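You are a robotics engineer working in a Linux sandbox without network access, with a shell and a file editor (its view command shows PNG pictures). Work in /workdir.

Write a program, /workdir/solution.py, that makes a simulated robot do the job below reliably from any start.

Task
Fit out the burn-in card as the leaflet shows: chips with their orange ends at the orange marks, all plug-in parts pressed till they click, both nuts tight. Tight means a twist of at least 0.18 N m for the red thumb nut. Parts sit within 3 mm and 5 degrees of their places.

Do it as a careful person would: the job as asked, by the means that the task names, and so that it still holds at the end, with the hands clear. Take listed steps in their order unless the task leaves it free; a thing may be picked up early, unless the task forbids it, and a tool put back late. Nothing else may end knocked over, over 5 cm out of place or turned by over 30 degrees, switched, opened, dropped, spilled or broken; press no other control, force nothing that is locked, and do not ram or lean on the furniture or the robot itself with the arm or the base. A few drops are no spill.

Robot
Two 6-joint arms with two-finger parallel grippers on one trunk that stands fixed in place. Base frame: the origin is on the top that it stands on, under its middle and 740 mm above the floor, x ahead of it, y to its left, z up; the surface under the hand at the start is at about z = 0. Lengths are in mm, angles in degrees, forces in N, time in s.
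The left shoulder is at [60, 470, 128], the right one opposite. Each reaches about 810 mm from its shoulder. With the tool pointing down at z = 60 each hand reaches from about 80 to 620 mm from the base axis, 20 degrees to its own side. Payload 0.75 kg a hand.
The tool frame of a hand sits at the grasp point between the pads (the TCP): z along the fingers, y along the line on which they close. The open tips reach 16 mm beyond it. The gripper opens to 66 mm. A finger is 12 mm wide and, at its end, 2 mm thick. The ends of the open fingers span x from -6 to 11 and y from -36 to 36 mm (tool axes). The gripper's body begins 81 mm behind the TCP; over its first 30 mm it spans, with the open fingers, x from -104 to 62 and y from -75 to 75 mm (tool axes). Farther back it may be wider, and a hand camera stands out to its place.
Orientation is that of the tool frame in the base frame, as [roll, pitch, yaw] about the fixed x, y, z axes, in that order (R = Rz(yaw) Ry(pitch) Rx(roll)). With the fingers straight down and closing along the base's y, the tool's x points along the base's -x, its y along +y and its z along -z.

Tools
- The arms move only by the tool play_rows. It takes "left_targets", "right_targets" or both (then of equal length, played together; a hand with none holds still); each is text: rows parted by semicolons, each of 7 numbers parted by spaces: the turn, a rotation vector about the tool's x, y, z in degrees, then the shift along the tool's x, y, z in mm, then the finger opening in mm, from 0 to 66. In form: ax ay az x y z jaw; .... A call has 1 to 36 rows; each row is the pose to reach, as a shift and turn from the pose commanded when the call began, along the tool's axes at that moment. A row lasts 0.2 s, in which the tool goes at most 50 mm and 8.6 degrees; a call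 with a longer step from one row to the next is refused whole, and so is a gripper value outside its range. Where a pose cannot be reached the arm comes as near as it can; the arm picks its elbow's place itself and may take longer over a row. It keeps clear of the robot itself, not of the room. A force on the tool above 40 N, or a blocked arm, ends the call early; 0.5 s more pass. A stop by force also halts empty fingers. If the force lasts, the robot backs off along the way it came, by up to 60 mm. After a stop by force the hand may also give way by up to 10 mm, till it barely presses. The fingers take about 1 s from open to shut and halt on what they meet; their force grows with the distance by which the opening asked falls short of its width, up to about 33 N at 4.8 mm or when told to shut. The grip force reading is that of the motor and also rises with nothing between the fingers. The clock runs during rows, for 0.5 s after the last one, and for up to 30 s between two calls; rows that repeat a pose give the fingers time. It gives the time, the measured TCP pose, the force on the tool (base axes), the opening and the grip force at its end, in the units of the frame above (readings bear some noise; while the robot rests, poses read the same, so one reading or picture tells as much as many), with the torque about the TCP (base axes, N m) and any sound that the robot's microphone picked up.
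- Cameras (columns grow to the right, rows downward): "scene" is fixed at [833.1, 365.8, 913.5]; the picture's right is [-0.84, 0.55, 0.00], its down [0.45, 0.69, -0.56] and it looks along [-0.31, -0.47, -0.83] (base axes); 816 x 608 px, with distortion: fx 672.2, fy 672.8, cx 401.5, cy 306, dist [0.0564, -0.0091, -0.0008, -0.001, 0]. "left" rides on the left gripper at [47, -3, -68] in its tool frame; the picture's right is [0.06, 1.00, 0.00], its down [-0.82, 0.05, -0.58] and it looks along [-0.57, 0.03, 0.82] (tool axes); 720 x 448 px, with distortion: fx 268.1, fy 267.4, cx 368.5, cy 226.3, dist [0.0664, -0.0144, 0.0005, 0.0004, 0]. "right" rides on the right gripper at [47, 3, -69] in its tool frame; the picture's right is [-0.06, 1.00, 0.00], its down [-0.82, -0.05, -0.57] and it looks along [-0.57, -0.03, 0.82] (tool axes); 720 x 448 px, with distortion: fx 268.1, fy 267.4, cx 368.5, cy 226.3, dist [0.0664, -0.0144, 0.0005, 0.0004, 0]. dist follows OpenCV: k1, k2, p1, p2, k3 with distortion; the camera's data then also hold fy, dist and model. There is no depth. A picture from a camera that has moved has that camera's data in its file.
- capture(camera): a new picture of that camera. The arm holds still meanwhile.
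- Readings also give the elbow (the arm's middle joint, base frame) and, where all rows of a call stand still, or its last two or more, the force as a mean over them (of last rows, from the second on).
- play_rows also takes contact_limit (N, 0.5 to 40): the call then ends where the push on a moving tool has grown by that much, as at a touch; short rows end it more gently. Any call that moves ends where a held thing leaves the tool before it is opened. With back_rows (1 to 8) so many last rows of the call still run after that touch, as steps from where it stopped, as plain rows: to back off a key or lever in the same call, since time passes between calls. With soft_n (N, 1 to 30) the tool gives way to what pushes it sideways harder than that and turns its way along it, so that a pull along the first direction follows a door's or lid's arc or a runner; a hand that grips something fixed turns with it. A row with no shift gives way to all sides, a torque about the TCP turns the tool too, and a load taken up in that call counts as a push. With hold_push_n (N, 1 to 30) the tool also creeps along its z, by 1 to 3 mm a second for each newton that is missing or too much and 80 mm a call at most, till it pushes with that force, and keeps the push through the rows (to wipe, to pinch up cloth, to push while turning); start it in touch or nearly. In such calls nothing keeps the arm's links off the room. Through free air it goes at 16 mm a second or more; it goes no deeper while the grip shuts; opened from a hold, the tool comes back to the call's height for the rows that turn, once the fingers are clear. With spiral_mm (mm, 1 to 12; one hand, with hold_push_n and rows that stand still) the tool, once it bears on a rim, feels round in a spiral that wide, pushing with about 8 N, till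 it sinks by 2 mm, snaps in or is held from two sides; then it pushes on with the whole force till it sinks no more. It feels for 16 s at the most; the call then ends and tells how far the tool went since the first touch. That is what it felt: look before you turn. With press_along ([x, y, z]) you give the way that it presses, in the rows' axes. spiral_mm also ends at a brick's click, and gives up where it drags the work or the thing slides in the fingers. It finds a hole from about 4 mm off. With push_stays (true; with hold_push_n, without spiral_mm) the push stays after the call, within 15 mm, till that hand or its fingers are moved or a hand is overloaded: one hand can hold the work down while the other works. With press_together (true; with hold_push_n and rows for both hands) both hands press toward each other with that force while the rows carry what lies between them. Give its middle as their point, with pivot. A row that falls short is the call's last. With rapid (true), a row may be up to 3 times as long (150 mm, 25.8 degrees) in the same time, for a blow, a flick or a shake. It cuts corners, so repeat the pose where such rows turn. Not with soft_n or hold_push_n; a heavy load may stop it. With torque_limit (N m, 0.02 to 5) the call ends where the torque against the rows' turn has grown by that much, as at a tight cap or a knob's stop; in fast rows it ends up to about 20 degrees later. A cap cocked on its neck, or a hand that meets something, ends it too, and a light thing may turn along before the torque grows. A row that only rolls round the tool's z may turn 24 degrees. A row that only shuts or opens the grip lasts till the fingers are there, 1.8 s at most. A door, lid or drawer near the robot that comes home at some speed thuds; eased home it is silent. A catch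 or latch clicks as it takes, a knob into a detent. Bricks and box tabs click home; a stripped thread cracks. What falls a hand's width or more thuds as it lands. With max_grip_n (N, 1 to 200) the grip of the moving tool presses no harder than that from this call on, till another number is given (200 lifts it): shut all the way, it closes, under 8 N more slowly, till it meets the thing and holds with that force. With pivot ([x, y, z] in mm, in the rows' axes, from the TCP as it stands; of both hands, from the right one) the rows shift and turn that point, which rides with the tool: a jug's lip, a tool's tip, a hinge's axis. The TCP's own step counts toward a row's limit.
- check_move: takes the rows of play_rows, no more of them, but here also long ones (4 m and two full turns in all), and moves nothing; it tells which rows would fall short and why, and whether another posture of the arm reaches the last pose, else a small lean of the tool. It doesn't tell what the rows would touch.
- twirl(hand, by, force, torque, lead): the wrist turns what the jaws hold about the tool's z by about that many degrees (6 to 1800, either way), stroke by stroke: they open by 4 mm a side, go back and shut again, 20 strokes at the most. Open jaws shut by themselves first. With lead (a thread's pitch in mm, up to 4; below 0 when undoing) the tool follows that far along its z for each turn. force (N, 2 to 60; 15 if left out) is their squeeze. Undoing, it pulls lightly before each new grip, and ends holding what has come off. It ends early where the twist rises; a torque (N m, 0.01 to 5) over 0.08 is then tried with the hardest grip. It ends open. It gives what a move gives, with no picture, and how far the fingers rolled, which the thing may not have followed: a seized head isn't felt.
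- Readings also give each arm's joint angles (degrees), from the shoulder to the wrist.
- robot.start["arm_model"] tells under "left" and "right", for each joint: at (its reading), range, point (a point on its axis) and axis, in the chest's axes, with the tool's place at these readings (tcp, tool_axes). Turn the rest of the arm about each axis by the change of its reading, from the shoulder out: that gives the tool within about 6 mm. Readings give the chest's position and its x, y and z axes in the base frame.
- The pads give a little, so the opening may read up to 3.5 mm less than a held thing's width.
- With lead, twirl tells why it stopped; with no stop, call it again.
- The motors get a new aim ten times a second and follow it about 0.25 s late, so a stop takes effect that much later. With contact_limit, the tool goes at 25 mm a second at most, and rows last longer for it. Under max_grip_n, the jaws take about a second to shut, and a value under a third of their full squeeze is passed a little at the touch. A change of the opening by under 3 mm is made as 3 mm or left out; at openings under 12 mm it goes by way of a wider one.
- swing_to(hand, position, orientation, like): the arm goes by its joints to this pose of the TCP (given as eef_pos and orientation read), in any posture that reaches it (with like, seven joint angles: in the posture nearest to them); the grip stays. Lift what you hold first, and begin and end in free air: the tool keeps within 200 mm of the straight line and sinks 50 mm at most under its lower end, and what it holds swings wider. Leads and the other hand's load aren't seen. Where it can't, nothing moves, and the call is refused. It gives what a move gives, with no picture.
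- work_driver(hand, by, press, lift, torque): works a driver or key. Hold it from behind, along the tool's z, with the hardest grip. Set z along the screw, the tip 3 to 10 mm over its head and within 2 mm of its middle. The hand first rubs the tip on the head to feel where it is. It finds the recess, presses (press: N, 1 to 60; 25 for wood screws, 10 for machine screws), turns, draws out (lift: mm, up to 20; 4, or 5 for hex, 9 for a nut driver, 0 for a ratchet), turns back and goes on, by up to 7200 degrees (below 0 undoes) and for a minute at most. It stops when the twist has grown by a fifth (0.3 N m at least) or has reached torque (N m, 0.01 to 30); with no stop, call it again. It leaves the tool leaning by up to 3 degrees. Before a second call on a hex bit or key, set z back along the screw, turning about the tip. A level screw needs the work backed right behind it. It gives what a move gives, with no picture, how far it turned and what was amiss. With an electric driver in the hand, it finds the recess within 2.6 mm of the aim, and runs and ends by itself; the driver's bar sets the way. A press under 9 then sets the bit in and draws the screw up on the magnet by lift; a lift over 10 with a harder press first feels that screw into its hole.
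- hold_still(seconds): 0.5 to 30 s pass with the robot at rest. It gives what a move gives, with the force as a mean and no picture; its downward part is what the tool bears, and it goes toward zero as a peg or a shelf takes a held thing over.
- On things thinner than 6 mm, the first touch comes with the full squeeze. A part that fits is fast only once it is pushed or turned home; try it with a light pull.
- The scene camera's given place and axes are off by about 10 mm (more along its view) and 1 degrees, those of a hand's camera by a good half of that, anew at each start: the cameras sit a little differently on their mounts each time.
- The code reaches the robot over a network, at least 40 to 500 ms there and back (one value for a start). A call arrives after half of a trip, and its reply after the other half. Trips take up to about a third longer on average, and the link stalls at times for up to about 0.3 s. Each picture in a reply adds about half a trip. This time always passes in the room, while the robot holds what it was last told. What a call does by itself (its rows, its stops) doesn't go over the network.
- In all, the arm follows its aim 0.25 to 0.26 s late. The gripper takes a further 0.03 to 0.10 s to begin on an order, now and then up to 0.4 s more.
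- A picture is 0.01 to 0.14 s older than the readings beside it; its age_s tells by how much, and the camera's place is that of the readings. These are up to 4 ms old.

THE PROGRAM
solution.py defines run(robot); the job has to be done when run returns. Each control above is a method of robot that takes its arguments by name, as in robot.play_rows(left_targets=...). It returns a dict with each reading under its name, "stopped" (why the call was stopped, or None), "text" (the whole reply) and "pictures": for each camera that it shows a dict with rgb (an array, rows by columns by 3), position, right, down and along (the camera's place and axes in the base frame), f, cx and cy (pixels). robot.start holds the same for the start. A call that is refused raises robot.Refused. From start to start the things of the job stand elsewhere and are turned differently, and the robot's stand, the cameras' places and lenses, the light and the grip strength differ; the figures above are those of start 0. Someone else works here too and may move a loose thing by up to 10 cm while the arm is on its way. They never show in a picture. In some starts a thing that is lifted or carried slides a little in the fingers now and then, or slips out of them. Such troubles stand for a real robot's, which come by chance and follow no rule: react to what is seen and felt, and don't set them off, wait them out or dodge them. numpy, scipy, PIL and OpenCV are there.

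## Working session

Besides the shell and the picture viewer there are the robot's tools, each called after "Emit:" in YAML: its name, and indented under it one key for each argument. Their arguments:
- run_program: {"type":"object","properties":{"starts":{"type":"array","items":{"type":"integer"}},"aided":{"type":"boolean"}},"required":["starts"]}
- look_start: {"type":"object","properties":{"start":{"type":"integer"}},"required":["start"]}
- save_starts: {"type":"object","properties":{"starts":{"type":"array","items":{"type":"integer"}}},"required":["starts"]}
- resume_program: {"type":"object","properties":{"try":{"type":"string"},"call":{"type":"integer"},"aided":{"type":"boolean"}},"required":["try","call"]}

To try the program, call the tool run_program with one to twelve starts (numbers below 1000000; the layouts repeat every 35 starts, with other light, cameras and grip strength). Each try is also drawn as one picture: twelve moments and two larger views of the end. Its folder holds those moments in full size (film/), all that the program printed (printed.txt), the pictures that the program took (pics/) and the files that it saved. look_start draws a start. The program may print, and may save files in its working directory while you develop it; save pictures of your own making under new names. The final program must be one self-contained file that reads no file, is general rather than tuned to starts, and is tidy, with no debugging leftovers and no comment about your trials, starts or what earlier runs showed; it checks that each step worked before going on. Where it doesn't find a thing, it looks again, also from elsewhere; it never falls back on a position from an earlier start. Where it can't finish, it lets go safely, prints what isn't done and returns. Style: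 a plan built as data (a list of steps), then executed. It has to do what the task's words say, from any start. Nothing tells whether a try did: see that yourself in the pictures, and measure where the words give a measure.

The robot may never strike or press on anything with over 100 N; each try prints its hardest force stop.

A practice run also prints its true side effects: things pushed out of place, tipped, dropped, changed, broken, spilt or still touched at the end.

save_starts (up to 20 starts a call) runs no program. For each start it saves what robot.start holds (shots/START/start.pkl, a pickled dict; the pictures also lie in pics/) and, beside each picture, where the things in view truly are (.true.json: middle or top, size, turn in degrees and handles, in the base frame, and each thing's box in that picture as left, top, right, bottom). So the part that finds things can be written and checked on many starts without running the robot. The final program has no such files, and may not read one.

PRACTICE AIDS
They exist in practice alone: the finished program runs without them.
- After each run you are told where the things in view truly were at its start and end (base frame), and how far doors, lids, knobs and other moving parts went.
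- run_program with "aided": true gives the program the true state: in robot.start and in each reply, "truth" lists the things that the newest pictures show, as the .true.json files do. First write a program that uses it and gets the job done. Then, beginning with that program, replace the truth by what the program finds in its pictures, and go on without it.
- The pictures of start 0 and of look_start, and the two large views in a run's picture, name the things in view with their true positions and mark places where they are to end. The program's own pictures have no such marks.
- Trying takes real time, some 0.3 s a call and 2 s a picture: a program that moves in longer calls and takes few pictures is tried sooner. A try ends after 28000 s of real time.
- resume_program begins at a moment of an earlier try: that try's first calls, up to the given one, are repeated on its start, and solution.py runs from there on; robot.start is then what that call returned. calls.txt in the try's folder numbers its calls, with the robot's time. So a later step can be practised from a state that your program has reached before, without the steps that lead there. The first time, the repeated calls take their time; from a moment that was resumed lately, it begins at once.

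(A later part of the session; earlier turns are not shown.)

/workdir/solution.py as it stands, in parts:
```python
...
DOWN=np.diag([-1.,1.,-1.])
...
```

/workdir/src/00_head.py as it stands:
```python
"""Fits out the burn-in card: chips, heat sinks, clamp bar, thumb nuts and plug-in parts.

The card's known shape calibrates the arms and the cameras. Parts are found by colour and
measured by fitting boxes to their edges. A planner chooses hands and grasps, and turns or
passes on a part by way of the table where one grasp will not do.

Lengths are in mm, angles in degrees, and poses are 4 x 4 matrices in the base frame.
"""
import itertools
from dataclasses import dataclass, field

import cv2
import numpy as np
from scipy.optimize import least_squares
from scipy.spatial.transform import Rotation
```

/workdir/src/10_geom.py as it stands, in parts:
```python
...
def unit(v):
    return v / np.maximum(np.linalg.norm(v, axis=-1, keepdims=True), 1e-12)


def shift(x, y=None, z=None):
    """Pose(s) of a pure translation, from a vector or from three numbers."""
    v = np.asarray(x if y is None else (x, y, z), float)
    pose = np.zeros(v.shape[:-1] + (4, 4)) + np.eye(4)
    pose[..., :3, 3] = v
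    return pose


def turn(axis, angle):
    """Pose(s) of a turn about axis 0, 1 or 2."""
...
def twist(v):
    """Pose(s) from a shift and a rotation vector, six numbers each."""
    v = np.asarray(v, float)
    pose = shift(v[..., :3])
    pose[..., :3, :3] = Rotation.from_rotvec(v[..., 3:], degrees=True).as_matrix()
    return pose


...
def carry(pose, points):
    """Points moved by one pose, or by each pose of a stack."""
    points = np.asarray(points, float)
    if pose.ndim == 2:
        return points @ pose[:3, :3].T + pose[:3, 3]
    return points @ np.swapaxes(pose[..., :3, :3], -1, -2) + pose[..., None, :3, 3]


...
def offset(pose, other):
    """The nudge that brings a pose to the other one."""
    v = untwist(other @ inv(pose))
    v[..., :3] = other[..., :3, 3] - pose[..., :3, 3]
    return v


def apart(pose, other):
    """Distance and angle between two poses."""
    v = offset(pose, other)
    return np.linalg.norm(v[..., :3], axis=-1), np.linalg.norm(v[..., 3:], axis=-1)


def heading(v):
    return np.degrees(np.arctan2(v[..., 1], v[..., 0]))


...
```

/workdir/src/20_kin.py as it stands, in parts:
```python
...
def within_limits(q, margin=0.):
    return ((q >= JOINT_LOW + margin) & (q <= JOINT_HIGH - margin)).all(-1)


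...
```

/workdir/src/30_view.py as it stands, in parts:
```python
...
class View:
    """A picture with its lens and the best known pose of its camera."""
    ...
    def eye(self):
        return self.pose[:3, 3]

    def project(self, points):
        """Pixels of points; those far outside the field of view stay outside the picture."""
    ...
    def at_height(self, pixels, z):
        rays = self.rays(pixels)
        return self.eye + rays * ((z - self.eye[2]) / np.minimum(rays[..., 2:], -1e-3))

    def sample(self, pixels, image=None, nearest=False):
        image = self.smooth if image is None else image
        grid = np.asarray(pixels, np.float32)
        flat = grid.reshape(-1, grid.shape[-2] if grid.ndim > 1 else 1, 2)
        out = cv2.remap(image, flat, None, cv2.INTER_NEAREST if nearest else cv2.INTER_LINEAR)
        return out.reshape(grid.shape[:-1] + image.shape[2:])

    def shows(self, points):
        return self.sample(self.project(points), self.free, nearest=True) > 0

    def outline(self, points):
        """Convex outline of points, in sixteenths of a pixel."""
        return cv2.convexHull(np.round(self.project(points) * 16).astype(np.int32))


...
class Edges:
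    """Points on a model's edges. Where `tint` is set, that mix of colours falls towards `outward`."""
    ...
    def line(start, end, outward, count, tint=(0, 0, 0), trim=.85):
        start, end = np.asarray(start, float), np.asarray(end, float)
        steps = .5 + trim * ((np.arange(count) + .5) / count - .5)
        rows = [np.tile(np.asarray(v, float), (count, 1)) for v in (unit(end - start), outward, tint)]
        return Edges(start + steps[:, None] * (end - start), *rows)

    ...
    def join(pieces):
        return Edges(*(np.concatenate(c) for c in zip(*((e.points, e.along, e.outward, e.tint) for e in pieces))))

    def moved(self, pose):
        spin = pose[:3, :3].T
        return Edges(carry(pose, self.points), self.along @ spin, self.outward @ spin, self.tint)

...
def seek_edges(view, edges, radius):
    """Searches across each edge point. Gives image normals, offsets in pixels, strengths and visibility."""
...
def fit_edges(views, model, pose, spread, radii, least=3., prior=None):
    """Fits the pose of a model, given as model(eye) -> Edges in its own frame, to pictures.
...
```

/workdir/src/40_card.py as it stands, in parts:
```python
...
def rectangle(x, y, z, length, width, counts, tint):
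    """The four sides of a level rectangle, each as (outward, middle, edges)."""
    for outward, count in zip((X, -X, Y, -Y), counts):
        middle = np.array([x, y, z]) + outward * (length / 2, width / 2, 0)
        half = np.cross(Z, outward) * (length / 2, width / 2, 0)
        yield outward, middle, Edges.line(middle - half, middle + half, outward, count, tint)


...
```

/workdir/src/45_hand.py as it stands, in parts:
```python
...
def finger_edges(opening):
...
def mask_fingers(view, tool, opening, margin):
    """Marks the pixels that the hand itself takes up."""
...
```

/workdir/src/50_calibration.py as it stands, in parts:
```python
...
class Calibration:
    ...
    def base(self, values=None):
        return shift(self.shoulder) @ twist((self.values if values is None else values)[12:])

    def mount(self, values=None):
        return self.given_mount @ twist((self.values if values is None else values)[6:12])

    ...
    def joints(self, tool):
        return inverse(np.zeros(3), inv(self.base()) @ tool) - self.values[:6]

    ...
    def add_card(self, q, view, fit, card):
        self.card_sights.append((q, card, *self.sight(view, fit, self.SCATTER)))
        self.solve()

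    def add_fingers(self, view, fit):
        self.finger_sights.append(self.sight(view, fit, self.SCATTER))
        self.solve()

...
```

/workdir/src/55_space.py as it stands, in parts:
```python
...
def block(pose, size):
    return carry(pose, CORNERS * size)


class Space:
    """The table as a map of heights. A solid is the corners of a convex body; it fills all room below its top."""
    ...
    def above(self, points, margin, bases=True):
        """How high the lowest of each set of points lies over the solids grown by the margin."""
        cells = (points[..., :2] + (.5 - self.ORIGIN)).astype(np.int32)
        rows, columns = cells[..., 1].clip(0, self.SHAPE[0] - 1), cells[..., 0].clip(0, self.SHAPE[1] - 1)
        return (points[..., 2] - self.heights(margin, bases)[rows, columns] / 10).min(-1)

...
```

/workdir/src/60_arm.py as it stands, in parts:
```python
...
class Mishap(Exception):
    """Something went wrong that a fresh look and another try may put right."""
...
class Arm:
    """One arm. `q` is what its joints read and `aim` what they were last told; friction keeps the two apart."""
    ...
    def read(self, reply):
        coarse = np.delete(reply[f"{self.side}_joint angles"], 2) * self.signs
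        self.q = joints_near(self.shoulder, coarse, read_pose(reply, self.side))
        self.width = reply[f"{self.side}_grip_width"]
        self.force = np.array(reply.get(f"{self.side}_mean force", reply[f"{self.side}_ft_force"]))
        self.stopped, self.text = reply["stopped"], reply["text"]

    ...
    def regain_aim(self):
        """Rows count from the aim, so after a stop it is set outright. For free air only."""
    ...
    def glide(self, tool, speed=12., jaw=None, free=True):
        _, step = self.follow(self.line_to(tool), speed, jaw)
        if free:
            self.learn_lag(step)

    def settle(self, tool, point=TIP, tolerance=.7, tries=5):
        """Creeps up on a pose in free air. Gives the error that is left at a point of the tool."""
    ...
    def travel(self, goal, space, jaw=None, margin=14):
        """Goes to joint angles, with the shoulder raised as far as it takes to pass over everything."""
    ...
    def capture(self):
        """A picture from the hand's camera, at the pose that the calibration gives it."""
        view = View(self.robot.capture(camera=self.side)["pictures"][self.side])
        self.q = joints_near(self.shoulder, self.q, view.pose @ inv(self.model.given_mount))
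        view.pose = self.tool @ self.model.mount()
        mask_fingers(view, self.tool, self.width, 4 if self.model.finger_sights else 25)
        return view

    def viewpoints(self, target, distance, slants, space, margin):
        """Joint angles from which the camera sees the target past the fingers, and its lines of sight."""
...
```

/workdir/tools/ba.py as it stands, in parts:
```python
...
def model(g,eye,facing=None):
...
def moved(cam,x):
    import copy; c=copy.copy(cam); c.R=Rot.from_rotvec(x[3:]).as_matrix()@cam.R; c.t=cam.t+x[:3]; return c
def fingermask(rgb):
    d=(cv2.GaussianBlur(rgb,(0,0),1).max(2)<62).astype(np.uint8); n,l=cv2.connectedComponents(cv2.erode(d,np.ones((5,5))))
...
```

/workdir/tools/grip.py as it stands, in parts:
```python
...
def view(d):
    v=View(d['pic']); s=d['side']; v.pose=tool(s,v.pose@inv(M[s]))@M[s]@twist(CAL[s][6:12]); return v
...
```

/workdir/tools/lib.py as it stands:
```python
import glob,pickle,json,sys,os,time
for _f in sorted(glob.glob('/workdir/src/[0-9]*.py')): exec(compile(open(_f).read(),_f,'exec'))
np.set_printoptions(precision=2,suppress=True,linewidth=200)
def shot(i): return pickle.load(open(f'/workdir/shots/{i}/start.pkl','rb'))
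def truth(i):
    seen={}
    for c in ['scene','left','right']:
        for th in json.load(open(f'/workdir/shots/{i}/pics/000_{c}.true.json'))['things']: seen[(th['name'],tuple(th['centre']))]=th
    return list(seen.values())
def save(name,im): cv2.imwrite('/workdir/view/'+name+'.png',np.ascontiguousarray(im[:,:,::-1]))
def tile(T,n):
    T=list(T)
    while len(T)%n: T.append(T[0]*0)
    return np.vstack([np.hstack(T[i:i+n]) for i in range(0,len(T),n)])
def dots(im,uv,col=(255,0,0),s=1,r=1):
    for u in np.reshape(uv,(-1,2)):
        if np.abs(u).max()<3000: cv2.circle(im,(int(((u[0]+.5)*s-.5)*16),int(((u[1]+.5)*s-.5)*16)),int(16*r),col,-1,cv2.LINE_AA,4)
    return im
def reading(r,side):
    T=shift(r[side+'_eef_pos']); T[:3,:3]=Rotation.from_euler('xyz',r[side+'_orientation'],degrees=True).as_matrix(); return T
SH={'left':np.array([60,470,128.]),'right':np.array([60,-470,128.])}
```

View /workdir/view/a.png

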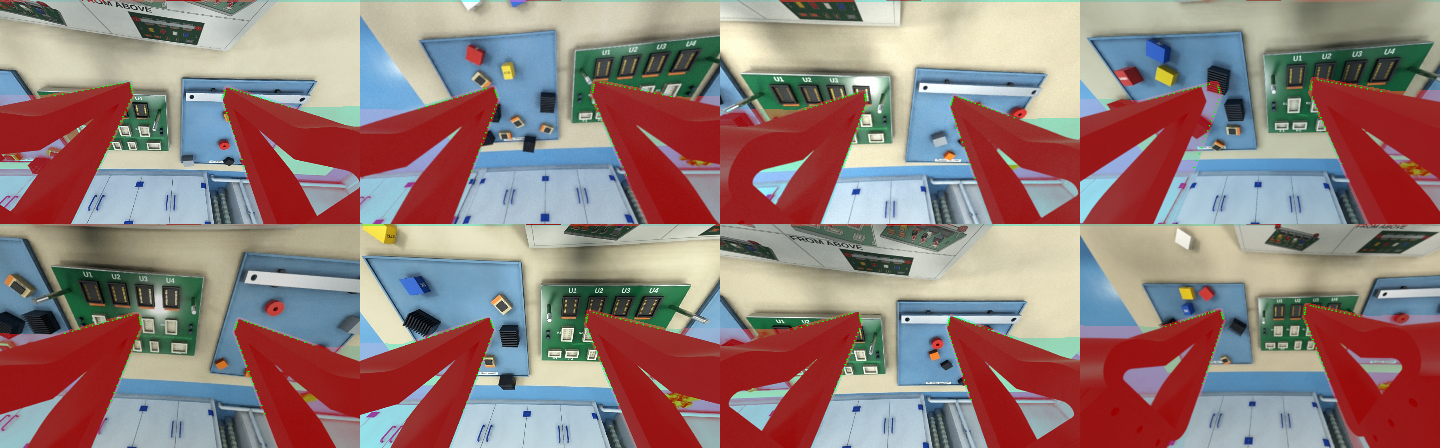

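```bash
cd /workdir; cat > src/65_room.py <<'E'


# ---------------------------------------------------------------- finding the card, the trays and the leaflet

LEAFLET_SIZE = (420., 298.)
LEAFLET_LEAN = shift(0, 0, 4) @ turn(1, -30)
TRAY_SIZES = ((300., 270.), (300., 280.))
TRAY_FLOOR, TRAY_RIM = 8., 11.
PLAN_CELL = 4.
PLAN = np.stack(np.meshgrid(np.arange(-100, 900, PLAN_CELL), np.arange(-900, 900, PLAN_CELL)), -1)


def colour_lead(view, channel, rivals):
    """By what share one colour channel exceeds the stronger of its rivals."""
    return (view.smooth[..., channel] - view.smooth[..., rivals].max(-1)) / (view.smooth[..., channel] + 15)


def find_rectangles(view, likeness, z, size, count):
    """The level rectangles that stand out most from their surroundings in a picture of values from 0 to 1."""
    points = np.dstack([PLAN, np.full(PLAN.shape[:2], z)])
    plan = np.dstack([view.sample(view.project(points), likeness.astype(np.float32)), view.shows(points)])
    reach = int(np.hypot(*PLAN.shape[:2]))
    inner, outer = (tuple(int(length / PLAN_CELL) // 2 * 2 + 1 + extra for length in size) for extra in (0, 12))
    found = []
    for yaw in range(-90, 90, 4):
        warp = cv2.getRotationMatrix2D((PLAN.shape[1] / 2, PLAN.shape[0] / 2), yaw, 1)
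        warp[:, 2] += (reach - np.array(PLAN.shape[1::-1])) / 2
        turned = cv2.warpAffine(plan, warp, (reach, reach))
        inside, both = (cv2.boxFilter(turned, -1, box, normalize=False) for box in (inner, outer))
        score = inside[..., 0] / (inside[..., 1] + 500) - (both - inside)[..., 0] / ((both - inside)[..., 1] + 50)
        for _ in range(count):
            _, best, _, cell = cv2.minMaxLoc(score)
            cv2.circle(score, cell, min(inner), -1, -1)
            x, y = PLAN[0, 0] + PLAN_CELL * (cv2.invertAffineTransform(warp) @ (*cell, 1))
            found.append((best, shift(x, y, 0) @ turn(2, yaw)))
    chosen = []
    for _, pose in sorted(found, key=lambda item: -item[0]):
        if len(chosen) < count and all(apart(pose, other)[0] > min(size) for other in chosen):
            chosen.append(pose)
    return chosen


def best_fit(views, model, starts, spread, radii, enough, **options):
    """Fits from one start after the other, till one is good enough."""
    best = None
    for start in starts:
        fit = fit_edges(views, model, start, spread, radii, **options)
        best = fit if best is None or fit.hits > best.hits else best
        if best.share >= enough and best.hits > 40:
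            break
    return best


def steps_around(length):
    """No step first, then those to the 26 neighbours in a grid."""
    return length * np.array(sorted(itertools.product((0, -1, 1), repeat=3), key=np.count_nonzero), float)


def level(pose, z=0.):
    return shift(pose[0, 3], pose[1, 3], z) @ turn(2, heading(pose[:3, 0]))


def find_card(view):
    """Fits the card in a picture of the whole table, or gives None."""
    greenness = np.clip(colour_lead(view, 1, [0, 2]) / .1, 0, 1)
    starts = [shift(step) @ rough @ turn(2, flip) for rough in find_rectangles(view, greenness, BOARD_Z, BOARD_SIZE, 2)
              for step in steps_around(12) for flip in (0, 180)]
    fit = best_fit([view], card_edges, starts, [20, 20, 20, 1, 1, 4], (10, 6, 4, 3, 2), .75)
    return fit if fit.share > .55 and fit.hits > 80 else None


def find_trays(view):
    """Pose and size of each tray."""
    trays = []
    for rough in find_rectangles(view, np.clip(colour_lead(view, 2, [0]) / .2, 0, 1), TRAY_RIM, TRAY_SIZES[0], 2):
        options = []
        for size, yaw in itertools.product(TRAY_SIZES, (0, 90)):
            edges = Edges.join([e for _, _, e in rectangle(0, 0, TRAY_RIM, *size, [25] * 4, (-1, 0, 1))])
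            fit = fit_edges([view], lambda eye: edges, rough @ turn(2, yaw), [20, 20, 2, .1, .1, 4], (12, 8, 4, 3, 2))
            options.append((fit.hits, level(fit.pose), size))
        hits, pose, size = max(options, key=lambda option: option[0])
        if hits > 25:
            trays.append((pose, size))
    return trays


def leaflet_edges(_):
    """The sheet's rim, and that of its picture from above."""
    pieces = []
    for (left, right, low, high), count, tint in (((-210, 210, 0, 298), 16, (0, 0, 0)), ((52.5, 149, 11, 79), 8, (-.33,) * 3)):
        a, b, c, d = (0, left, low), (0, right, low), (0, right, high), (0, left, high)
        pieces += [Edges.line(*side, count, tint) for side in ((a, b, -Z), (b, c, Y), (c, d, Z), (d, a, -Y))]
    return Edges.join(pieces).moved(LEAFLET_LEAN)


def find_leaflet(view):
    """The pose of the leaflet's foot, found by the two dark pictures on its bottom row, or None."""
    brightness = cv2.GaussianBlur(np.log(view.smooth.mean(2) + 10), (0, 0), 1.5)
    green = cv2.GaussianBlur(np.clip(colour_lead(view, 1, [0]) / .15, 0, 1), (0, 0), 1.5)
    dark = [(0, y, z) for y in (60, 100, 141) for z in (18, 33)] + [(0, -135, 36), (0, -95, 24), (0, -65, 40)]
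    pale = [(0, y, z) for y in (-180, -25, 30, 170) for z in (20, 65)] + [(0, -130, 12), (0, 100, 3), (0, -70, 80)]
    x, y, yaw = (v.ravel() for v in np.meshgrid(np.arange(100, 400, 7), np.arange(-350, 350, 7), np.arange(-24, 25, 4)))
    poses = shift(np.column_stack([x, y, 0 * x])) @ turn(2, yaw)
    dark, pale = (view.project(carry(poses @ LEAFLET_LEAN, points)).swapaxes(0, 1) for points in (dark, pale))
    chunks = range(0, len(poses), 30000)
    score = np.concatenate([(view.sample(pale[:, k:k + 30000], brightness - green)).mean(0)
                            - (view.sample(dark[:, k:k + 30000], brightness - green)).mean(0) for k in chunks])
    fit = best_fit([view], leaflet_edges, poses[np.argsort(-score)[:30]], [10, 10, 2, .3, .3, 4], (8, 5, 3, 2), .7)
    return level(fit.pose) if fit.hits > 40 else None


def leaflet_solids(foot):
    width, length = LEAFLET_SIZE
    return [block(foot @ LEAFLET_LEAN @ shift(0, 0, s), (6, width + 6, 12)) for s in np.arange(5, length + 5, 10)]


def tray_solids(pose, size):
    rims = [block(pose @ shift(outward * (np.array([*size, 0]) / 2 - 2.5) + TRAY_RIM / 2 * Z),
                  np.where(outward, 5, (*size, TRAY_RIM))) for outward in (X, -X, Y, -Y)]
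    return rims + [block(pose @ shift(0, 0, TRAY_FLOOR / 2), (*size, TRAY_FLOOR))]


def card_solids(card):
    blocks = [(0, 0, *CARD_SIZE)] + [(x, y, 8, 8, STUD_TOP) for x, y in STUDS.values()]
    blocks += [(x, y, length, width, BOARD_Z + height) for x, y, length, width, height in SOCKETS.values()]
    blocks += [(17, y, 28, 12, BOARD_Z + 10) for y in (-120, 120)]  # capacitors
    return [block(card @ shift(x, y, top / 2), (length, width, top)) for x, y, length, width, top in blocks]
E
cat > tools/t.py <<'E'
from lib import *
LF=pickle.load(open('/tmp/leaf.pkl','rb'))
for i in range(35):
    s=shot(i); v=View(s['pictures']['scene']); c=[t for t in truth(i) if t['name']=='burn-in card'][0]['centre']; t=time.time()
    f=find_card(v); t1=time.time()
    if f is None: print(i,'no card'); continue
    C=shift(c[0],c[1],0); v.pose=C@inv(f.pose)@v.pose
    L=find_leaflet(v); t2=time.time(); tr=find_trays(v); out=[]
    for pose,size in sorted(tr,key=lambda t:t[0][1,3]):
        m=[]
        for o,_,e in rectangle(0,0,11,*size,[25]*4,(-1,0,1)):
            e=e.moved(pose); n,fo,st,vis=seek_edges(v,e,5); p=v.at_height(v.project(e.points)+n*fo[:,None],11); m.append(np.median((carry(inv(pose),p)@o)[vis&(st>4)]))
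        out.append((size[1],round(m[0]+m[1]),round(m[2]+m[3]),round(heading(pose[:3,0]))))
    print(i,f.hits,offset(C,f.pose)[[0,1,5]].round(),None if L is None else (np.r_[L[:2,3],heading(L[:3,0])]-LF.get(i,0)).round(),out,'%.1f %.1f %.1f'%(t1-t,t2-t1,time.time()-t2))
E
cd tools; python t.py 2>&1 | sed 's/np.float64//g'
```

```text
numpy/_core/fromnumeric.py:3860: RuntimeWarning: Mean of empty slice.
  return _methods._mean(a, axis=axis, dtype=dtype,
numpy/_core/_methods.py:144: RuntimeWarning: invalid value encountered in scalar divide
  ret = ret.dtype.type(ret / rcount)
0 299 [ 1. 17. -1.] [ 0. -0. -0.] [(280.0, 299, 275, 0), (280.0, 299, 278, 0)] 0.4 0.3 0.3
1 278 [-1.  0. -0.] [ 3.  2. -0.] [(270.0, 302, 274, 0), (280.0, 303, 279, -3)] 0.8 0.2 0.4
2 268 [23.  9. -0.] [269.  36.   2.] [(270.0, 302, 275, 0), (280.0, 303, 281, 177)] 0.8 0.2 0.3
3 247 [ 4. 18. -0.] None [(270.0, 301, 276, 0), (280.0, 300, 279, 0)] 0.7 0.3 0.3
4 306 [ 1. -5.  0.] [287. -87.  -0.] [(270.0, 301, 273, 0), (280.0, 301, 279, 0)] 0.3 0.2 0.3
5 308 [10. 30.  0.] [ 1.  0. -0.] [(270.0, 299, 271, 0), (280.0, 298, 278, 1)] 0.3 0.2 0.3
6 307 [-2.  6.  0.] [-0. -1. -0.] [(280.0, 293, 284, 88), (280.0, 306, 281, -1)] 0.7 0.2 0.3
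7 297 [ -2. -14.   1.] [ 4. -2.  0.] [(270.0, 305, 268, -4), (280.0, 305, 284, 0)] 0.3 0.2 0.3
8 298 [  5. -11.   0.] None [(280.0, 300, 277, 1), (280.0, 300, 280, 0)] 0.2 0.3 0.3
Traceback (most recent call last):
  File "/workdir/tools/t.py", line 13, in <module>
    out.append((size[1],round(m[0]+m[1]),round(m[2]+m[3]),round(heading(pose[:3,0]))))
                        ~~~~~^^^^^^^^^^^
ValueError: cannot convert float NaN to integer
```

```bash
cd /workdir; python - <<'E'
p='/workdir/src/65_room.py'; s=open(p).read()
a=s.index('def find_leaflet'); b=s.index('def leaflet_solids')
s=s[:a]+'''def find_leaflet(view):
    """The pose of the leaflet's foot, found by the two dark green pictures on its bottom row, or None."""
    paleness = np.log(view.smooth.min(2) + 15) - np.clip(colour_lead(view, 1, [0]) / .2, 0, 1)
    paleness = cv2.GaussianBlur(paleness, (0, 0), 1.5)
    dark = [(0, y, z) for y in (62, 100, 139) for z in (18, 32)] + [(0, -138, 38), (0, -95, 25), (0, -65, 42)]
    pale = [(0, y, z) for y in (-185, -25, 25, 175) for z in (20, 65)] + [(0, -135, 14), (0, -65, 80)]
    best = []
    for yaw in range(-24, 25, 4):
        x, y = (v.ravel() for v in np.meshgrid(np.arange(100, 400, 6), np.arange(-350, 350, 6)))
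        poses = shift(np.column_stack([x, y, 0 * x])) @ turn(2, yaw)
        inked, blank = (np.sort(view.sample(view.project(carry(poses @ LEAFLET_LEAN, p)), paleness)) for p in (dark, pale))
        score = blank[:, :6].mean(1) - inked[:, -6:].mean(1)
        best += [(score[k], poses[k]) for k in np.argsort(-score)[:5]]
    starts = [pose for _, pose in sorted(best, key=lambda item: -item[0])]
    fit = best_fit([view], leaflet_edges, starts, [10, 10, 5, .6, .6, 4], (8, 5, 3, 2), .7)
    return level(fit.pose) if fit.hits > 40 else None


'''+s[b:]
open(p,'w').write(s)
E
cd tools; sed -i 's/round(m\[0\]+m\[1\]),round(m\[2\]+m\[3\])/np.round(m[0]+m[1]),np.round(m[2]+m[3])/' t.py; python t.py 2>/dev/null | sed 's/np.float64//g; s/\.0//g'
```

```text
0 299 [ 1. 17. -1.] [ 1. -0.  0.] [(280, (299), (275), 0), (280, (299), (278), 0)] 0.3 0.2 0.4
1 278 [-1.  0. -0.] [ 3.  2. -0.] [(270, (302), (274), 0), (280, (303), (279), -3)] 0.8 0.2 0.3
2 268 [23.  9. -0.] [271.  38.   2.] [(270, (302), (275), 0), (280, (303), (281), 177)] 0.7 0.2 0.3
3 247 [ 4. 18. -0.] [ 2.  1. -0.] [(270, (301), (276), 0), (280, (300), (279), 0)] 0.7 0.2 0.3
4 306 [ 1. -5.  0.] [288. -86.  -0.] [(270, (301), (273), 0), (280, (301), (279), 0)] 0.3 0.2 0.3
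5 308 [10. 30.  0.] [ 1.  1. -0.] [(270, (299), (271), 0), (280, (298), (278), 1)] 0.2 0.2 0.3
6 307 [-2.  6.  0.] [-1. -1.  0.] [(280, (293), (284), 88), (280, (306), (281), -1)] 0.7 0.2 0.3
7 297 [ -2. -14.   1.] [ 4. -2.  0.] [(270, (305), (268), -4), (280, (305), (284), 0)] 0.3 0.2 0.3
8 298 [  5. -11.   0.] [ 1.  0. -0.] [(280, (300), (277), 1), (280, (300), (280), 0)] 0.3 0.2 0.4
9 295 [12. -1. -1.] [ 2. -2.  0.] [(270, (302), (269), -1), (280, (nan), (302), -90)] 0.3 0.2 0.4
10 no card
11 293 [ 7.  7. -0.] [ 3. -2.  0.] [(270, (300), (269), 0), (280, (300), (285), -1)] 0.3 0.2 0.4
12 285 [20.  6.  1.] [264.  55.   1.] [(280, (299), (275), 0), (280, (299), (278), 4)] 0.3 0.2 0.4
13 298 [ 6. -2.  1.] [ 4. -4.  0.] [(270, (301), (270), -1), (280, (301), (282), 0)] 0.3 0.2 0.4
14 295 [15. -1. -1.] [ 302. -100.    4.] [(270, (299), (270), 1), (280, (300), (284), 0)] 0.3 0.2 0.3
15 310 [-14.  -6.  -1.] [ 1. -0. -0.] [(270, (301), (273), 0), (280, (300), (279), 5)] 0.3 0.2 0.3
16 264 [  7. -24.  -0.] [-2. -3.  0.] [(270, (301), (274), 0), (280, (302), (281), -3)] 0.8 0.2 0.4
17 295 [ 9. -1.  0.] [272.  14.  -2.] [(270, (300), (273), -1), (280, (299), (278), 0)] 0.3 0.2 0.4
18 no card
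19 305 [-10. -30.   1.] [272. -20.   1.] [(270, (305), (271), 0), (280, (304), (284), 0)] 0.3 0.2 0.4
20 293 [11. -8. -0.] [ 4. -3.  0.] [(270, (300), (268), 0), (280, (301), (284), 175)] 0.3 0.2 0.3
21 295 [  6. -14.   0.] [ 8. -3. -2.] [(270, (302), (269), -1), (280, (301), (286), 1)] 0.3 0.2 0.4
22 297 [-7. 24.  0.] [ 2. -2.  0.] [(270, (300), (268), 0), (280, (300), (283), 0)] 0.3 0.2 0.4
23 293 [-17.  24.   1.] [ 279. -116.   -4.] [(270, (300), (269), 0), (280, (300), (284), -2)] 0.3 0.2 0.3
24 267 [ 1. -2. -0.] [ 1.  1. -0.] [(270, (300), (274), 0), (280, (300), (278), 0)] 0.3 0.2 0.3
25 303 [-1. 12.  0.] [266.  12.  -2.] [(270, (298), (268), 3), (280, (300), (283), -2)] 0.3 0.2 0.4
26 304 [-15.   2.  -1.] [10. -3. -3.] [(270, (301), (268), 0), (280, (301), (285), 3)] 0.3 0.2 0.4
27 309 [24.  0. -0.] [ 2. -1. -0.] [(270, (304), (271), 0), (280, (305), (285), 0)] 0.6 0.2 0.4
28 289 [12. -7. -0.] [ 1.  1. -0.] [(280, (302), (279), -2), (280, (304), (279), 4)] 0.8 0.2 0.4
29 309 [27.  2.  0.] [271. -74.   4.] [(270, (299), (273), 0), (280, (298), (279), 0)] 0.3 0.3 0.4
30 300 [-21. -12.   1.] [ 280. -110.   10.] [(270, (302), (268), 0), (280, (303), (285), 0)] 0.3 0.2 0.3
31 no card
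32 311 [-7. -1. -1.] [ 1. -1. -0.] [(270, (303), (275), 0), (280, (303), (279), -6)] 0.3 0.2 0.3
33 297 [16.  3. -0.] [ 2. -3.  0.] [(270, (302), (270), -4), (280, (302), (287), 0)] 0.3 0.2 0.3
34 281 [ 12. -14.   1.] [ 0. -1. -0.] [(270, (299), (275), 0), (280, (299), (279), 0)] 0.3 0.2 0.3
```

```bash
cd /workdir; python - <<'E'
p='/workdir/src/65_room.py'; s=open(p).read()
s=s.replace('''def steps_around(length):
    """No step first, then those to the 26 neighbours in a grid."""
    return length * np.array(sorted(itertools.product((0, -1, 1), repeat=3), key=np.count_nonzero), float)
''','''def steps_around(length, reach=(1, 1, 1)):
    """The steps to the neighbours in a grid, shortest first."""
    return length * np.array(sorted(itertools.product(*(range(-n, n + 1) for n in reach)), key=np.linalg.norm), float)
''').replace("for step in steps_around(12) for flip","for step in steps_around(14, (2, 4, 0)) for flip").replace("TRAY_SIZES = ((300., 270.), (300., 280.))","TRAY_SIZES = ((300., 272.), (300., 282.))")
open(p,'w').write(s)
E
cat > src/80_bench.py <<'E'


# ---------------------------------------------------------------- the workplace

PARKED = {"left": np.array([25, -20, 95, 0, 100, 0.]), "right": np.array([-25, -20, 95, 0, 100, 0.])}


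class Bench:
    """The robot and all that it knows about its table. The card's pose anchors the frame of every measurement."""

    def __init__(self, robot):
        self.robot = robot
        self.arms = {side: Arm(robot, side) for side in ("left", "right")}
        self.card = self.leaflet = self.scene_pose = None
        self.trays, self.parts = [], []

    def space(self, without=None):
        solids = card_solids(self.card) + leaflet_solids(self.leaflet)
        solids += [solid for tray in self.trays for solid in tray_solids(*tray)]
        solids += [part.solid() for part in self.parts if part is not without]
        ring = carry(turn(2, np.arange(0, 360, 30)), [X])[:, 0]
        bases = [arm.model.base()[:3, 3] * (1, 1, 0) + radius * ring + top * Z
                 for arm in self.arms.values() for radius, top in ((104, 25), (78, 170))]
        return Space(solids, bases)

    def clear_view(self):
        """Lifts both hands off the table's middle before anything on it is known."""
        for arm in self.arms.values():
            arm.aim = arm.q - 8 * np.eye(6)[1]
            arm.regain_aim()
            arm.travel(PARKED[arm.side], Space([block(shift(250, 0, 100), (300, 700, 200))]))

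    def scene(self):
        view = View(self.robot.capture(camera="scene")["pictures"]["scene"])
        view.pose = view.pose if self.scene_pose is None else self.scene_pose
        return view

    def take_bearings(self):
        view = self.scene()
        fit = find_card(view)
        if fit is None:
            raise Mishap("the card is not to be seen")
        sight = fit.pose[:3, 3] - view.eye
        self.card = level(shift(-sight * fit.pose[2, 3] / sight[2]) @ fit.pose)
        view.pose = self.scene_pose = self.card @ inv(fit.pose) @ view.pose
        self.leaflet, self.trays = find_leaflet(view), find_trays(view)
        if self.leaflet is None:
            raise Mishap("the leaflet is not to be seen")

    def use(self, side):
        """Gives one arm the table to itself."""
        for arm in self.arms.values():
            if arm.side != side and np.abs(arm.q - PARKED[arm.side]).max() > 5:
                arm.travel(PARKED[arm.side], self.space())
        return self.arms[side]

    def learn_fingers(self, arm, view):
        """Finds where the camera sits on the hand."""
        tool, edges = arm.tool, finger_edges(arm.width)
        bare = view.unmasked(arm.model.mount())
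        starts = shift(steps_around(6) if not arm.model.finger_sights else np.zeros((1, 3)))
        radii = (3, 2) if arm.model.finger_sights else (16, 10, 6, 4, 3, 2)
        fit = best_fit([bare], lambda eye: edges, starts, [6, 6, 6, .6, .6, .6], radii, .9, least=6., prior=np.eye(4))
        if fit.hits >= 48:
            arm.model.add_fingers(bare, fit)
            arm.place_view(view)

    def learn_card(self, arm, view):
        """Improves an arm's calibration by a picture of the card. Gives the fit, or None where it is poor."""
        known = len(arm.model.card_sights)
        turns = steps_around(3, (2, 2, 0) if known < 2 else (1, 1, 0) if known < 6 else (0, 0, 0))
        starts = [view.pose @ twist([0, 0, 0, *step]) @ inv(view.pose) @ self.card for step in turns]
        radii, spread = ((14, 10, 6, 4, 3, 2, 2), [30, 30, 30, 6, 6, 6]) if known < 6 else ((5, 3, 2, 2), [4, 4, 4, 1, 1, 1])
        fit = best_fit([view], card_edges, starts, spread, radii, .8)
        if fit.share < .65 or fit.hits < 60:
            return None
        arm.model.add_card(arm.q, view, fit, self.card)
        arm.place_view(view)
        return fit

    def calibrate(self, side, count=9):
        """Shows the card to a hand's camera from postures that differ as much as they can."""
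        arm, space = self.use(side), self.space()
        target = carry(self.card, (0, 40 * np.sign(arm.shoulder[1]), BOARD_Z))
        visited = []
        while len(arm.model.card_sights) < count:
            if len(visited) > 2 * count:
                raise Mishap(f"the {side} camera does not make out the card")
            settled = len(arm.model.card_sights) >= 3
            options = [arm.viewpoints(target, distance, (0, 15, 30, 45), space, 25 if settled else 55)
                       for distance in (200, 260, 330)]
            q, sights = (np.vstack(column) for column in zip(*options))
            novelty = np.min([np.linalg.norm((q - old) * (2, 2, 1, 1, 1, .4), axis=1) for old in visited], 0) if visited else 0
            visited.append(q[np.argmax(novelty * (.3 + settled) - 60 * sights[:, 2] - .15 * np.abs(q - arm.q).max(1))])
            arm.travel(visited[-1], space, OPEN if len(visited) % 3 else 30., 20 if settled else 45)
            view = arm.capture()
            self.learn_fingers(arm, view)
            self.learn_card(arm, view)
E
python - <<'E'
p='/workdir/src/60_arm.py'; s=open(p).read()
s=s.replace('''        view.pose = self.tool @ self.model.mount()
        mask_fingers(view, self.tool, self.width, 4 if self.model.finger_sights else 25)
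        return view
''','''        self.place_view(view)
        return view

    def place_view(self, view):
        view.pose, view.free = self.tool @ self.model.mount(), np.ones_like(view.free)
        mask_fingers(view, self.tool, self.width, 4 if self.model.finger_sights else 25)
''')
open(p,'w').write(s)
p='/workdir/src/30_view.py'; s=open(p).read()
s=s.replace('''    def outline(self, points):''','''    def unmasked(self, pose):
        view = copy.copy(self)
        view.pose, view.free = pose, np.ones_like(self.free)
        return view

    def outline(self, points):''')
open(p,'w').write(s)
p='/workdir/src/00_head.py'; s=open(p).read()
s=s.replace("import itertools","import copy\nimport itertools"); open(p,'w').write(s)
E
mkdir -p dev; cat > dev/spy.py <<'E'


# ================================================================ DEV
import pickle, time, traceback
np.set_printoptions(precision=1, suppress=True, linewidth=200)
LOG = []
class Spy:
    def __init__(s, robot):
        s.r = robot; s.start = robot.start; s.Refused = robot.Refused; s.n = 0; s.truth = None; s.t = 0; s.last = None
        s.keys = set(robot.start)
    def __getattr__(s, name):
        def call(**k):
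            s.n += 1
            r = getattr(s.r, name)(**k)
            s.truth = r.get("truth", s.truth); s.t = r.get("time", s.t); s.last = r
            new = set(r) - s.keys
            if new: print("NEWKEYS", s.n, name, {k: r[k] for k in new if k != "truth"}); s.keys |= new
            if r.get("stopped"): print("STOP", s.n, name, r["stopped"])
            return r
        return call
def keep(tag, view, **more):
    LOG.append(dict(tag=tag, jpg=cv2.imencode(".png", view.rgb)[1], pose=view.pose.copy(), free=cv2.imencode(".png", view.free)[1], focal=view.focal, centre=view.centre, dist=view.dist, **more))
def dump(): pickle.dump(LOG, open("log.pkl", "wb"))
E
cat > dev/survey.py <<'E'
def run(robot):
    robot = Spy(robot); t0 = time.time()
    try:
        b = Bench(robot); b.clear_view(); b.take_bearings()
        v = b.scene(); keep("scene", v, truth=robot.truth, card=b.card, leaflet=b.leaflet, trays=b.trays)
        print("card", b.card[:3, 3], "leaflet", b.leaflet[:3, 3], len(b.trays))
        lc = b.learn_card
        def spy_card(arm, view):
            f = lc(arm, view); print(arm.side[0], "q", arm.q, "fing", len(arm.model.finger_sights), None if f is None else (f.hits, f.seen, offset(b.card, f.pose)))
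            return f
        b.learn_card = spy_card
        for side in ("left", "right"):
            b.calibrate(side); arm = b.arms[side]; print(side, arm.model.values, "lag", arm.lag.ravel(), robot.t, time.time() - t0)
            tray = min(b.trays, key=lambda t: abs(t[0][1, 3] - arm.shoulder[1]))[0]; sp = b.space()
            targets = [carry(tray, (x, y, 10)) for x, y in ((-70, -70), (80, -70), (80, 70), (-70, 70))] + [carry(tray, (-230, 0, 10))] * (side == "right")
            for k, target in enumerate(targets):
                q, s = arm.viewpoints(target, 260, (0, 15, 30), sp, 30)
                if not len(q): print("no view"); continue
                want = unit(unit((carry(tray, (0, 0, 10)) - target)) * .4 - Z)
                arm.travel(q[np.argmax(300 * s @ want - .1 * np.abs(q - arm.q).max(1))], sp, OPEN)
                v = arm.capture(); keep("survey", v, side=side, truth=robot.truth)
            for target in [carry(tray, (0, 0, 60))]:
                for yaw in (0, 90):
                    T = shift(target) @ turn(2, heading(target - arm.shoulder) + yaw) @ DOWN
                    if not within_limits(arm.model.joints(shift(0, 0, 30) @ T)): continue
                    arm.travel(arm.model.joints(shift(0, 0, 30) @ T), sp); n = robot.n
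                    arm.glide(T); e0 = T[:3, 3] - arm.tool[:3, 3]; e = arm.settle(T); print("settle", e0, e, robot.n - n)
        b.use(None)
    except Exception:
        traceback.print_exc(file=__import__("sys").stdout)
    print("calls", robot.n, "sim", robot.t, "real", time.time() - t0); dump()
E
cat > build.sh <<'E'
#!/bin/bash
cd /workdir
cat src/[0-9]*.py > solution.py
if [ -n "$1" ]; then cat dev/spy.py >> solution.py; for f in "$@"; do cat dev/$f.py >> solution.py; done; fi
python -m py_compile solution.py && wc -l solution.py
E
chmod +x build.sh; ./build.sh survey; cd tools; python t.py 2>/dev/null | grep -E "^(10|18|31) |no"
```

```text
989 solution.py
10 no card
18 no card
31 263 [-5.  2. -0.] [ 3.  2. -0.] [(272.0, np.float64(302.0), np.float64(275.0), 2), (282.0, np.float64(300.0), np.float64(279.0), 0)] 1.6 0.2 0.3
```

Emit:
run_program:
  starts: [0]
  aided: true

```text
start 0: the program ran to its end; ended at 164 s after 88 calls; force stops 0; side effects: none; picture: runs/008_start0/film.png
truly, at the start (base frame, mm): burn-in card middle [475.0, -170.0, 46.0], turned 90.0 degrees; heat sink middle [517.0, -514.0, 22.0], turned -102.0 degrees; heat sink middle [612.0, -567.0, 22.0], turned -171.0 degrees; heat sink middle [643.0, -434.0, 25.0], turned 76.0 degrees; heat sink middle [496.0, -366.0, 22.0], turned -97.0 degrees; clamp bar middle [380.0, 140.0, 21.0], turned 90.0 degrees; chip carrier middle [430.0, -514.0, 16.0], turned 126.0 degrees; chip carrier middle [608.0, -504.0, 16.0], turned 175.0 degrees; chip carrier middle [558.0, -456.0, 16.0], turned -65.0 degrees; chip carrier middle [590.0, -375.0, 16.0], turned -26.0 degrees; yellow load module middle [410.0, -445.0, 22.0], turned 90.0 degrees; red load module middle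 [376.0, -506.0, 17.0], turned -20.0 degrees; white load module middle [288.0, -483.0, 9.0], turned -158.0 degrees; blue load module middle [290.0, -403.0, 9.0], turned 105.0 degrees; orange fuse holder middle [451.0, 219.0, 15.0], turned 166.0 degrees; orange fuse holder middle [435.0, 119.0, 15.0], turned -63.0 degrees
truly, at the end (base frame, mm): burn-in card middle [475.0, -170.0, 46.0], turned 90.0 degrees; heat sink middle [517.0, -514.0, 22.0], turned -102.0 degrees; heat sink middle [612.0, -567.0, 22.0], turned -171.0 degrees; heat sink middle [643.0, -434.0, 25.0], turned 76.0 degrees; heat sink middle [496.0, -366.0, 22.0], turned -97.0 degrees; clamp bar middle [380.0, 140.0, 21.0], turned 90.0 degrees; chip carrier middle [430.0, -514.0, 16.0], turned 126.0 degrees; chip carrier middle [608.0, -504.0, 16.0], turned 175.0 degrees; chip carrier middle [558.0, -456.0, 16.0], turned -65.0 degrees; chip carrier middle [590.0, -375.0, 16.0], turned -26.0 degrees; yellow load module middle [410.0, -445.0, 22.0], turned 90.0 degrees; red load module middle [376.0, -506.0, 17.0], turned -20.0 degrees; white load module middle [288.0, -483.0, 9.0], turned -158.0 degrees; blue load module middle [290.0, -403.0, 9.0], turned 105.0 degrees; orange fuse holder middle [451.0, 219.0, 15.0], turned 166.0 degrees; orange fuse holder middle [435.0, 119.0, 15.0], turned -63.0 degrees
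-25.1   47.3 -125.5] fing 3 (250, 273, array([-1. , -0.5,  0.6,  0. ,  0.2, -0. ]))
l q [-64.9  19.7  76.4  27.2  44.6 139.9] fing 4 (301, 311, array([-1.5, -0.3, -0.8,  0.2,  0.3,  0.1]))
l q [-59.5  54.1  27.1  10.8  69.6 157. ] fing 5 (199, 227, array([ 0.2, -0.7, -0.2,  0.1,  0.6, -0.1]))
l q [-35.6  25.1  72.7 -37.8  50.9 161. ] fing 6 (258, 277, array([ 0.4, -0.7,  1.3, -0.4, -0.4, -0. ]))
l q [-70.7  37.8  41.8  33.5  78.7  82.3] fing 7 (277, 293, array([-0.4, -0.5,  0.5, -0. ,  0. ,  0.1]))
l q [-38.7  44.6  28.5 -20.5  86.2  83.5] fing 8 (282, 304, array([ 0.8, -0.1,  0.6, -0.2, -0.3, -0. ]))
l q [ -63.    56.5   24.2   17.7   70.9 -152.3] fing 9 (155, 158, array([-0. ,  0.2, -0.6,  0.1,  0.1,  0.1]))
left [-0.   0.2 -0.1  0.5 -1.3  1.5  5.1  3.7 -1.9  0.3 -0.1 -0.2 -5.1  7.8 -4.7 -0.3 -0.2 -0.7] lag [-0.  -1.9 -0.7 -0.5 -0.2 -0.2  0.1 -0.4  0.2  0.3  0.1  0.1] 49.7 46.810818672180176
settle [-0.6  0.1 -0.6] [0.1 1.6 1.3] 6
settle [-0.2  0.4 -2.1] [ 0.4 -0.2  0.3] 6
r q [18.1 19.4 72.8 23.2 89.1 45.2] fing 1 (235, 267, array([ 4.4, -2.4,  2.5,  0.5,  0. ,  2.2]))
r q [ 10.5 -23.  123.7  40.6  49.4  97. ] fing 2 (267, 301, array([ 0.2, -1. ,  1.5,  0. ,  0.1, -0. ]))
r q [ 54.4  -8.7 103.8 -24.9  60.6 165.6] fing 3 (228, 241, array([-0.3, -0.6, -1.8,  0.4,  0.2, -0.2]))
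r q [ 66.9  26.1  65.8 -45.8 101.2 -78.7] fing 4 (263, 290, array([-0. ,  0.2,  1. ,  0.5,  0. ,  0.2]))
r q [  37.1    0.6  114.7  -15.1   34.4 -154.2] fing 5 (199, 232, array([ 0.4, -0.1, -0.2, -0.1,  0.3,  0. ]))
r q [  18.9   47.3   25.1   17.7  112.8 -165.4] fing 5 (238, 254, array([-0.1,  1. , -0.3,  0.5, -0.2, -0. ]))
r q [  22.    13.4   67.3    8.2   85.6 -157.8] fing 6 (261, 303, array([ 0.2,  0.6, -0.2,  0.3, -0.5, -0. ]))
r q [   8.9  -30.1  135.3   36.6   35.5 -158.3] fing 7 (272, 312, array([ 0.1, -0.2,  0.6,  0.1, -0. ,  0. ]))
r q [ 12.1  59.4  23.5  39.4 118.6 106.1] fing 7 (142, 163, array([ 0.2,  1.2, -0. , -0. , -0.2, -0.1]))
right [ -0.    0.    0.6  -0.6  -0.8   1.6   1.1   0.7   3.   -0.6  -0.1  -0.6 -10.3  10.    1.    0.1  -0.2  -0.4] lag [-0.3 -1.1 -2.1 -0.2 -0.5 -0.4  0.2  0.5  0.1  0.6  1.2  0.8] 125.8 116.65714383125305
settle [1.3 0.1 2.3] [ 0.6 -0.2  0.5] 6
settle [-1.8  0.8 -0.4] [-0.3 -0.1 -0.2] 3
Traceback (most recent call last):
  File "solution.py", line 986, in run
    b.use(None)
    ~~~~~^^^^^^
  File "solution.py", line 892, in use
    return self.arms[side]
           ~~~~~~~~~^^^^^^
KeyError: None
calls 88 sim 163.4 real 150.62605023384094
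```

```bash
cd /workdir/runs/008_start0; head -5 printed.txt; cut -c1-110 calls.txt | sed -n '1,8p;50,88p'; ls
```

```text
NEWKEYS 2 play_rows {"left joints allow a turn about the tool's z of": [170.0, -170.0]}
NEWKEYS 4 play_rows {"right joints allow a turn about the tool's z of": [170.0, -170.0]}
NEWKEYS 5 capture {'taken': ''}
card [ 468.  -165.2    0. ] leaflet [ 267.5 -117.9    0. ] 2
l q [-44.7  37.   39.5 -25.7  80.  -70.8] fing 1 (277, 311, array([ 1.4,  4.4, -4.4,  1.2,  2.1,  1.3]))
1 1.0 s swing_to
2 5.0 s play_rows
3 6.2 s swing_to
4 8.4 s play_rows
5 8.6 s capture
6 9.7 s capture
7 14.2 s play_rows
8 14.4 s capture
50 90.5 s capture
51 93.9 s play_rows
52 94.2 s capture
53 96.9 s play_rows
54 97.2 s capture
55 105.1 s play_rows
56 105.4 s capture
57 108.5 s play_rows
58 108.8 s capture
59 112.1 s play_rows
60 112.4 s capture
61 114.6 s play_rows
62 114.9 s capture
63 117.6 s play_rows
64 117.9 s capture
65 125.8 s play_rows
66 126.1 s capture
67 129.3 s play_rows
68 129.6 s capture
69 133.0 s play_rows
70 133.3 s capture
71 135.5 s play_rows
72 135.8 s capture
73 138.9 s play_rows
74 139.2 s capture
75 141.4 s play_rows
76 141.7 s capture
77 144.5 s play_rows
78 146.1 s play_rows
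79 147.2 s play_rows
80 148.4 s play_rows
81 149.6 s play_rows
82 150.8 s play_rows
83 152.0 s play_rows
84 155.4 s play_rows
85 157.0 s play_rows
86 158.2 s play_rows
87 159.4 s play_rows
88 163.4 s play_rows
calls.txt
film
film.png
log.pkl
pics
printed.txt
solution.py
```

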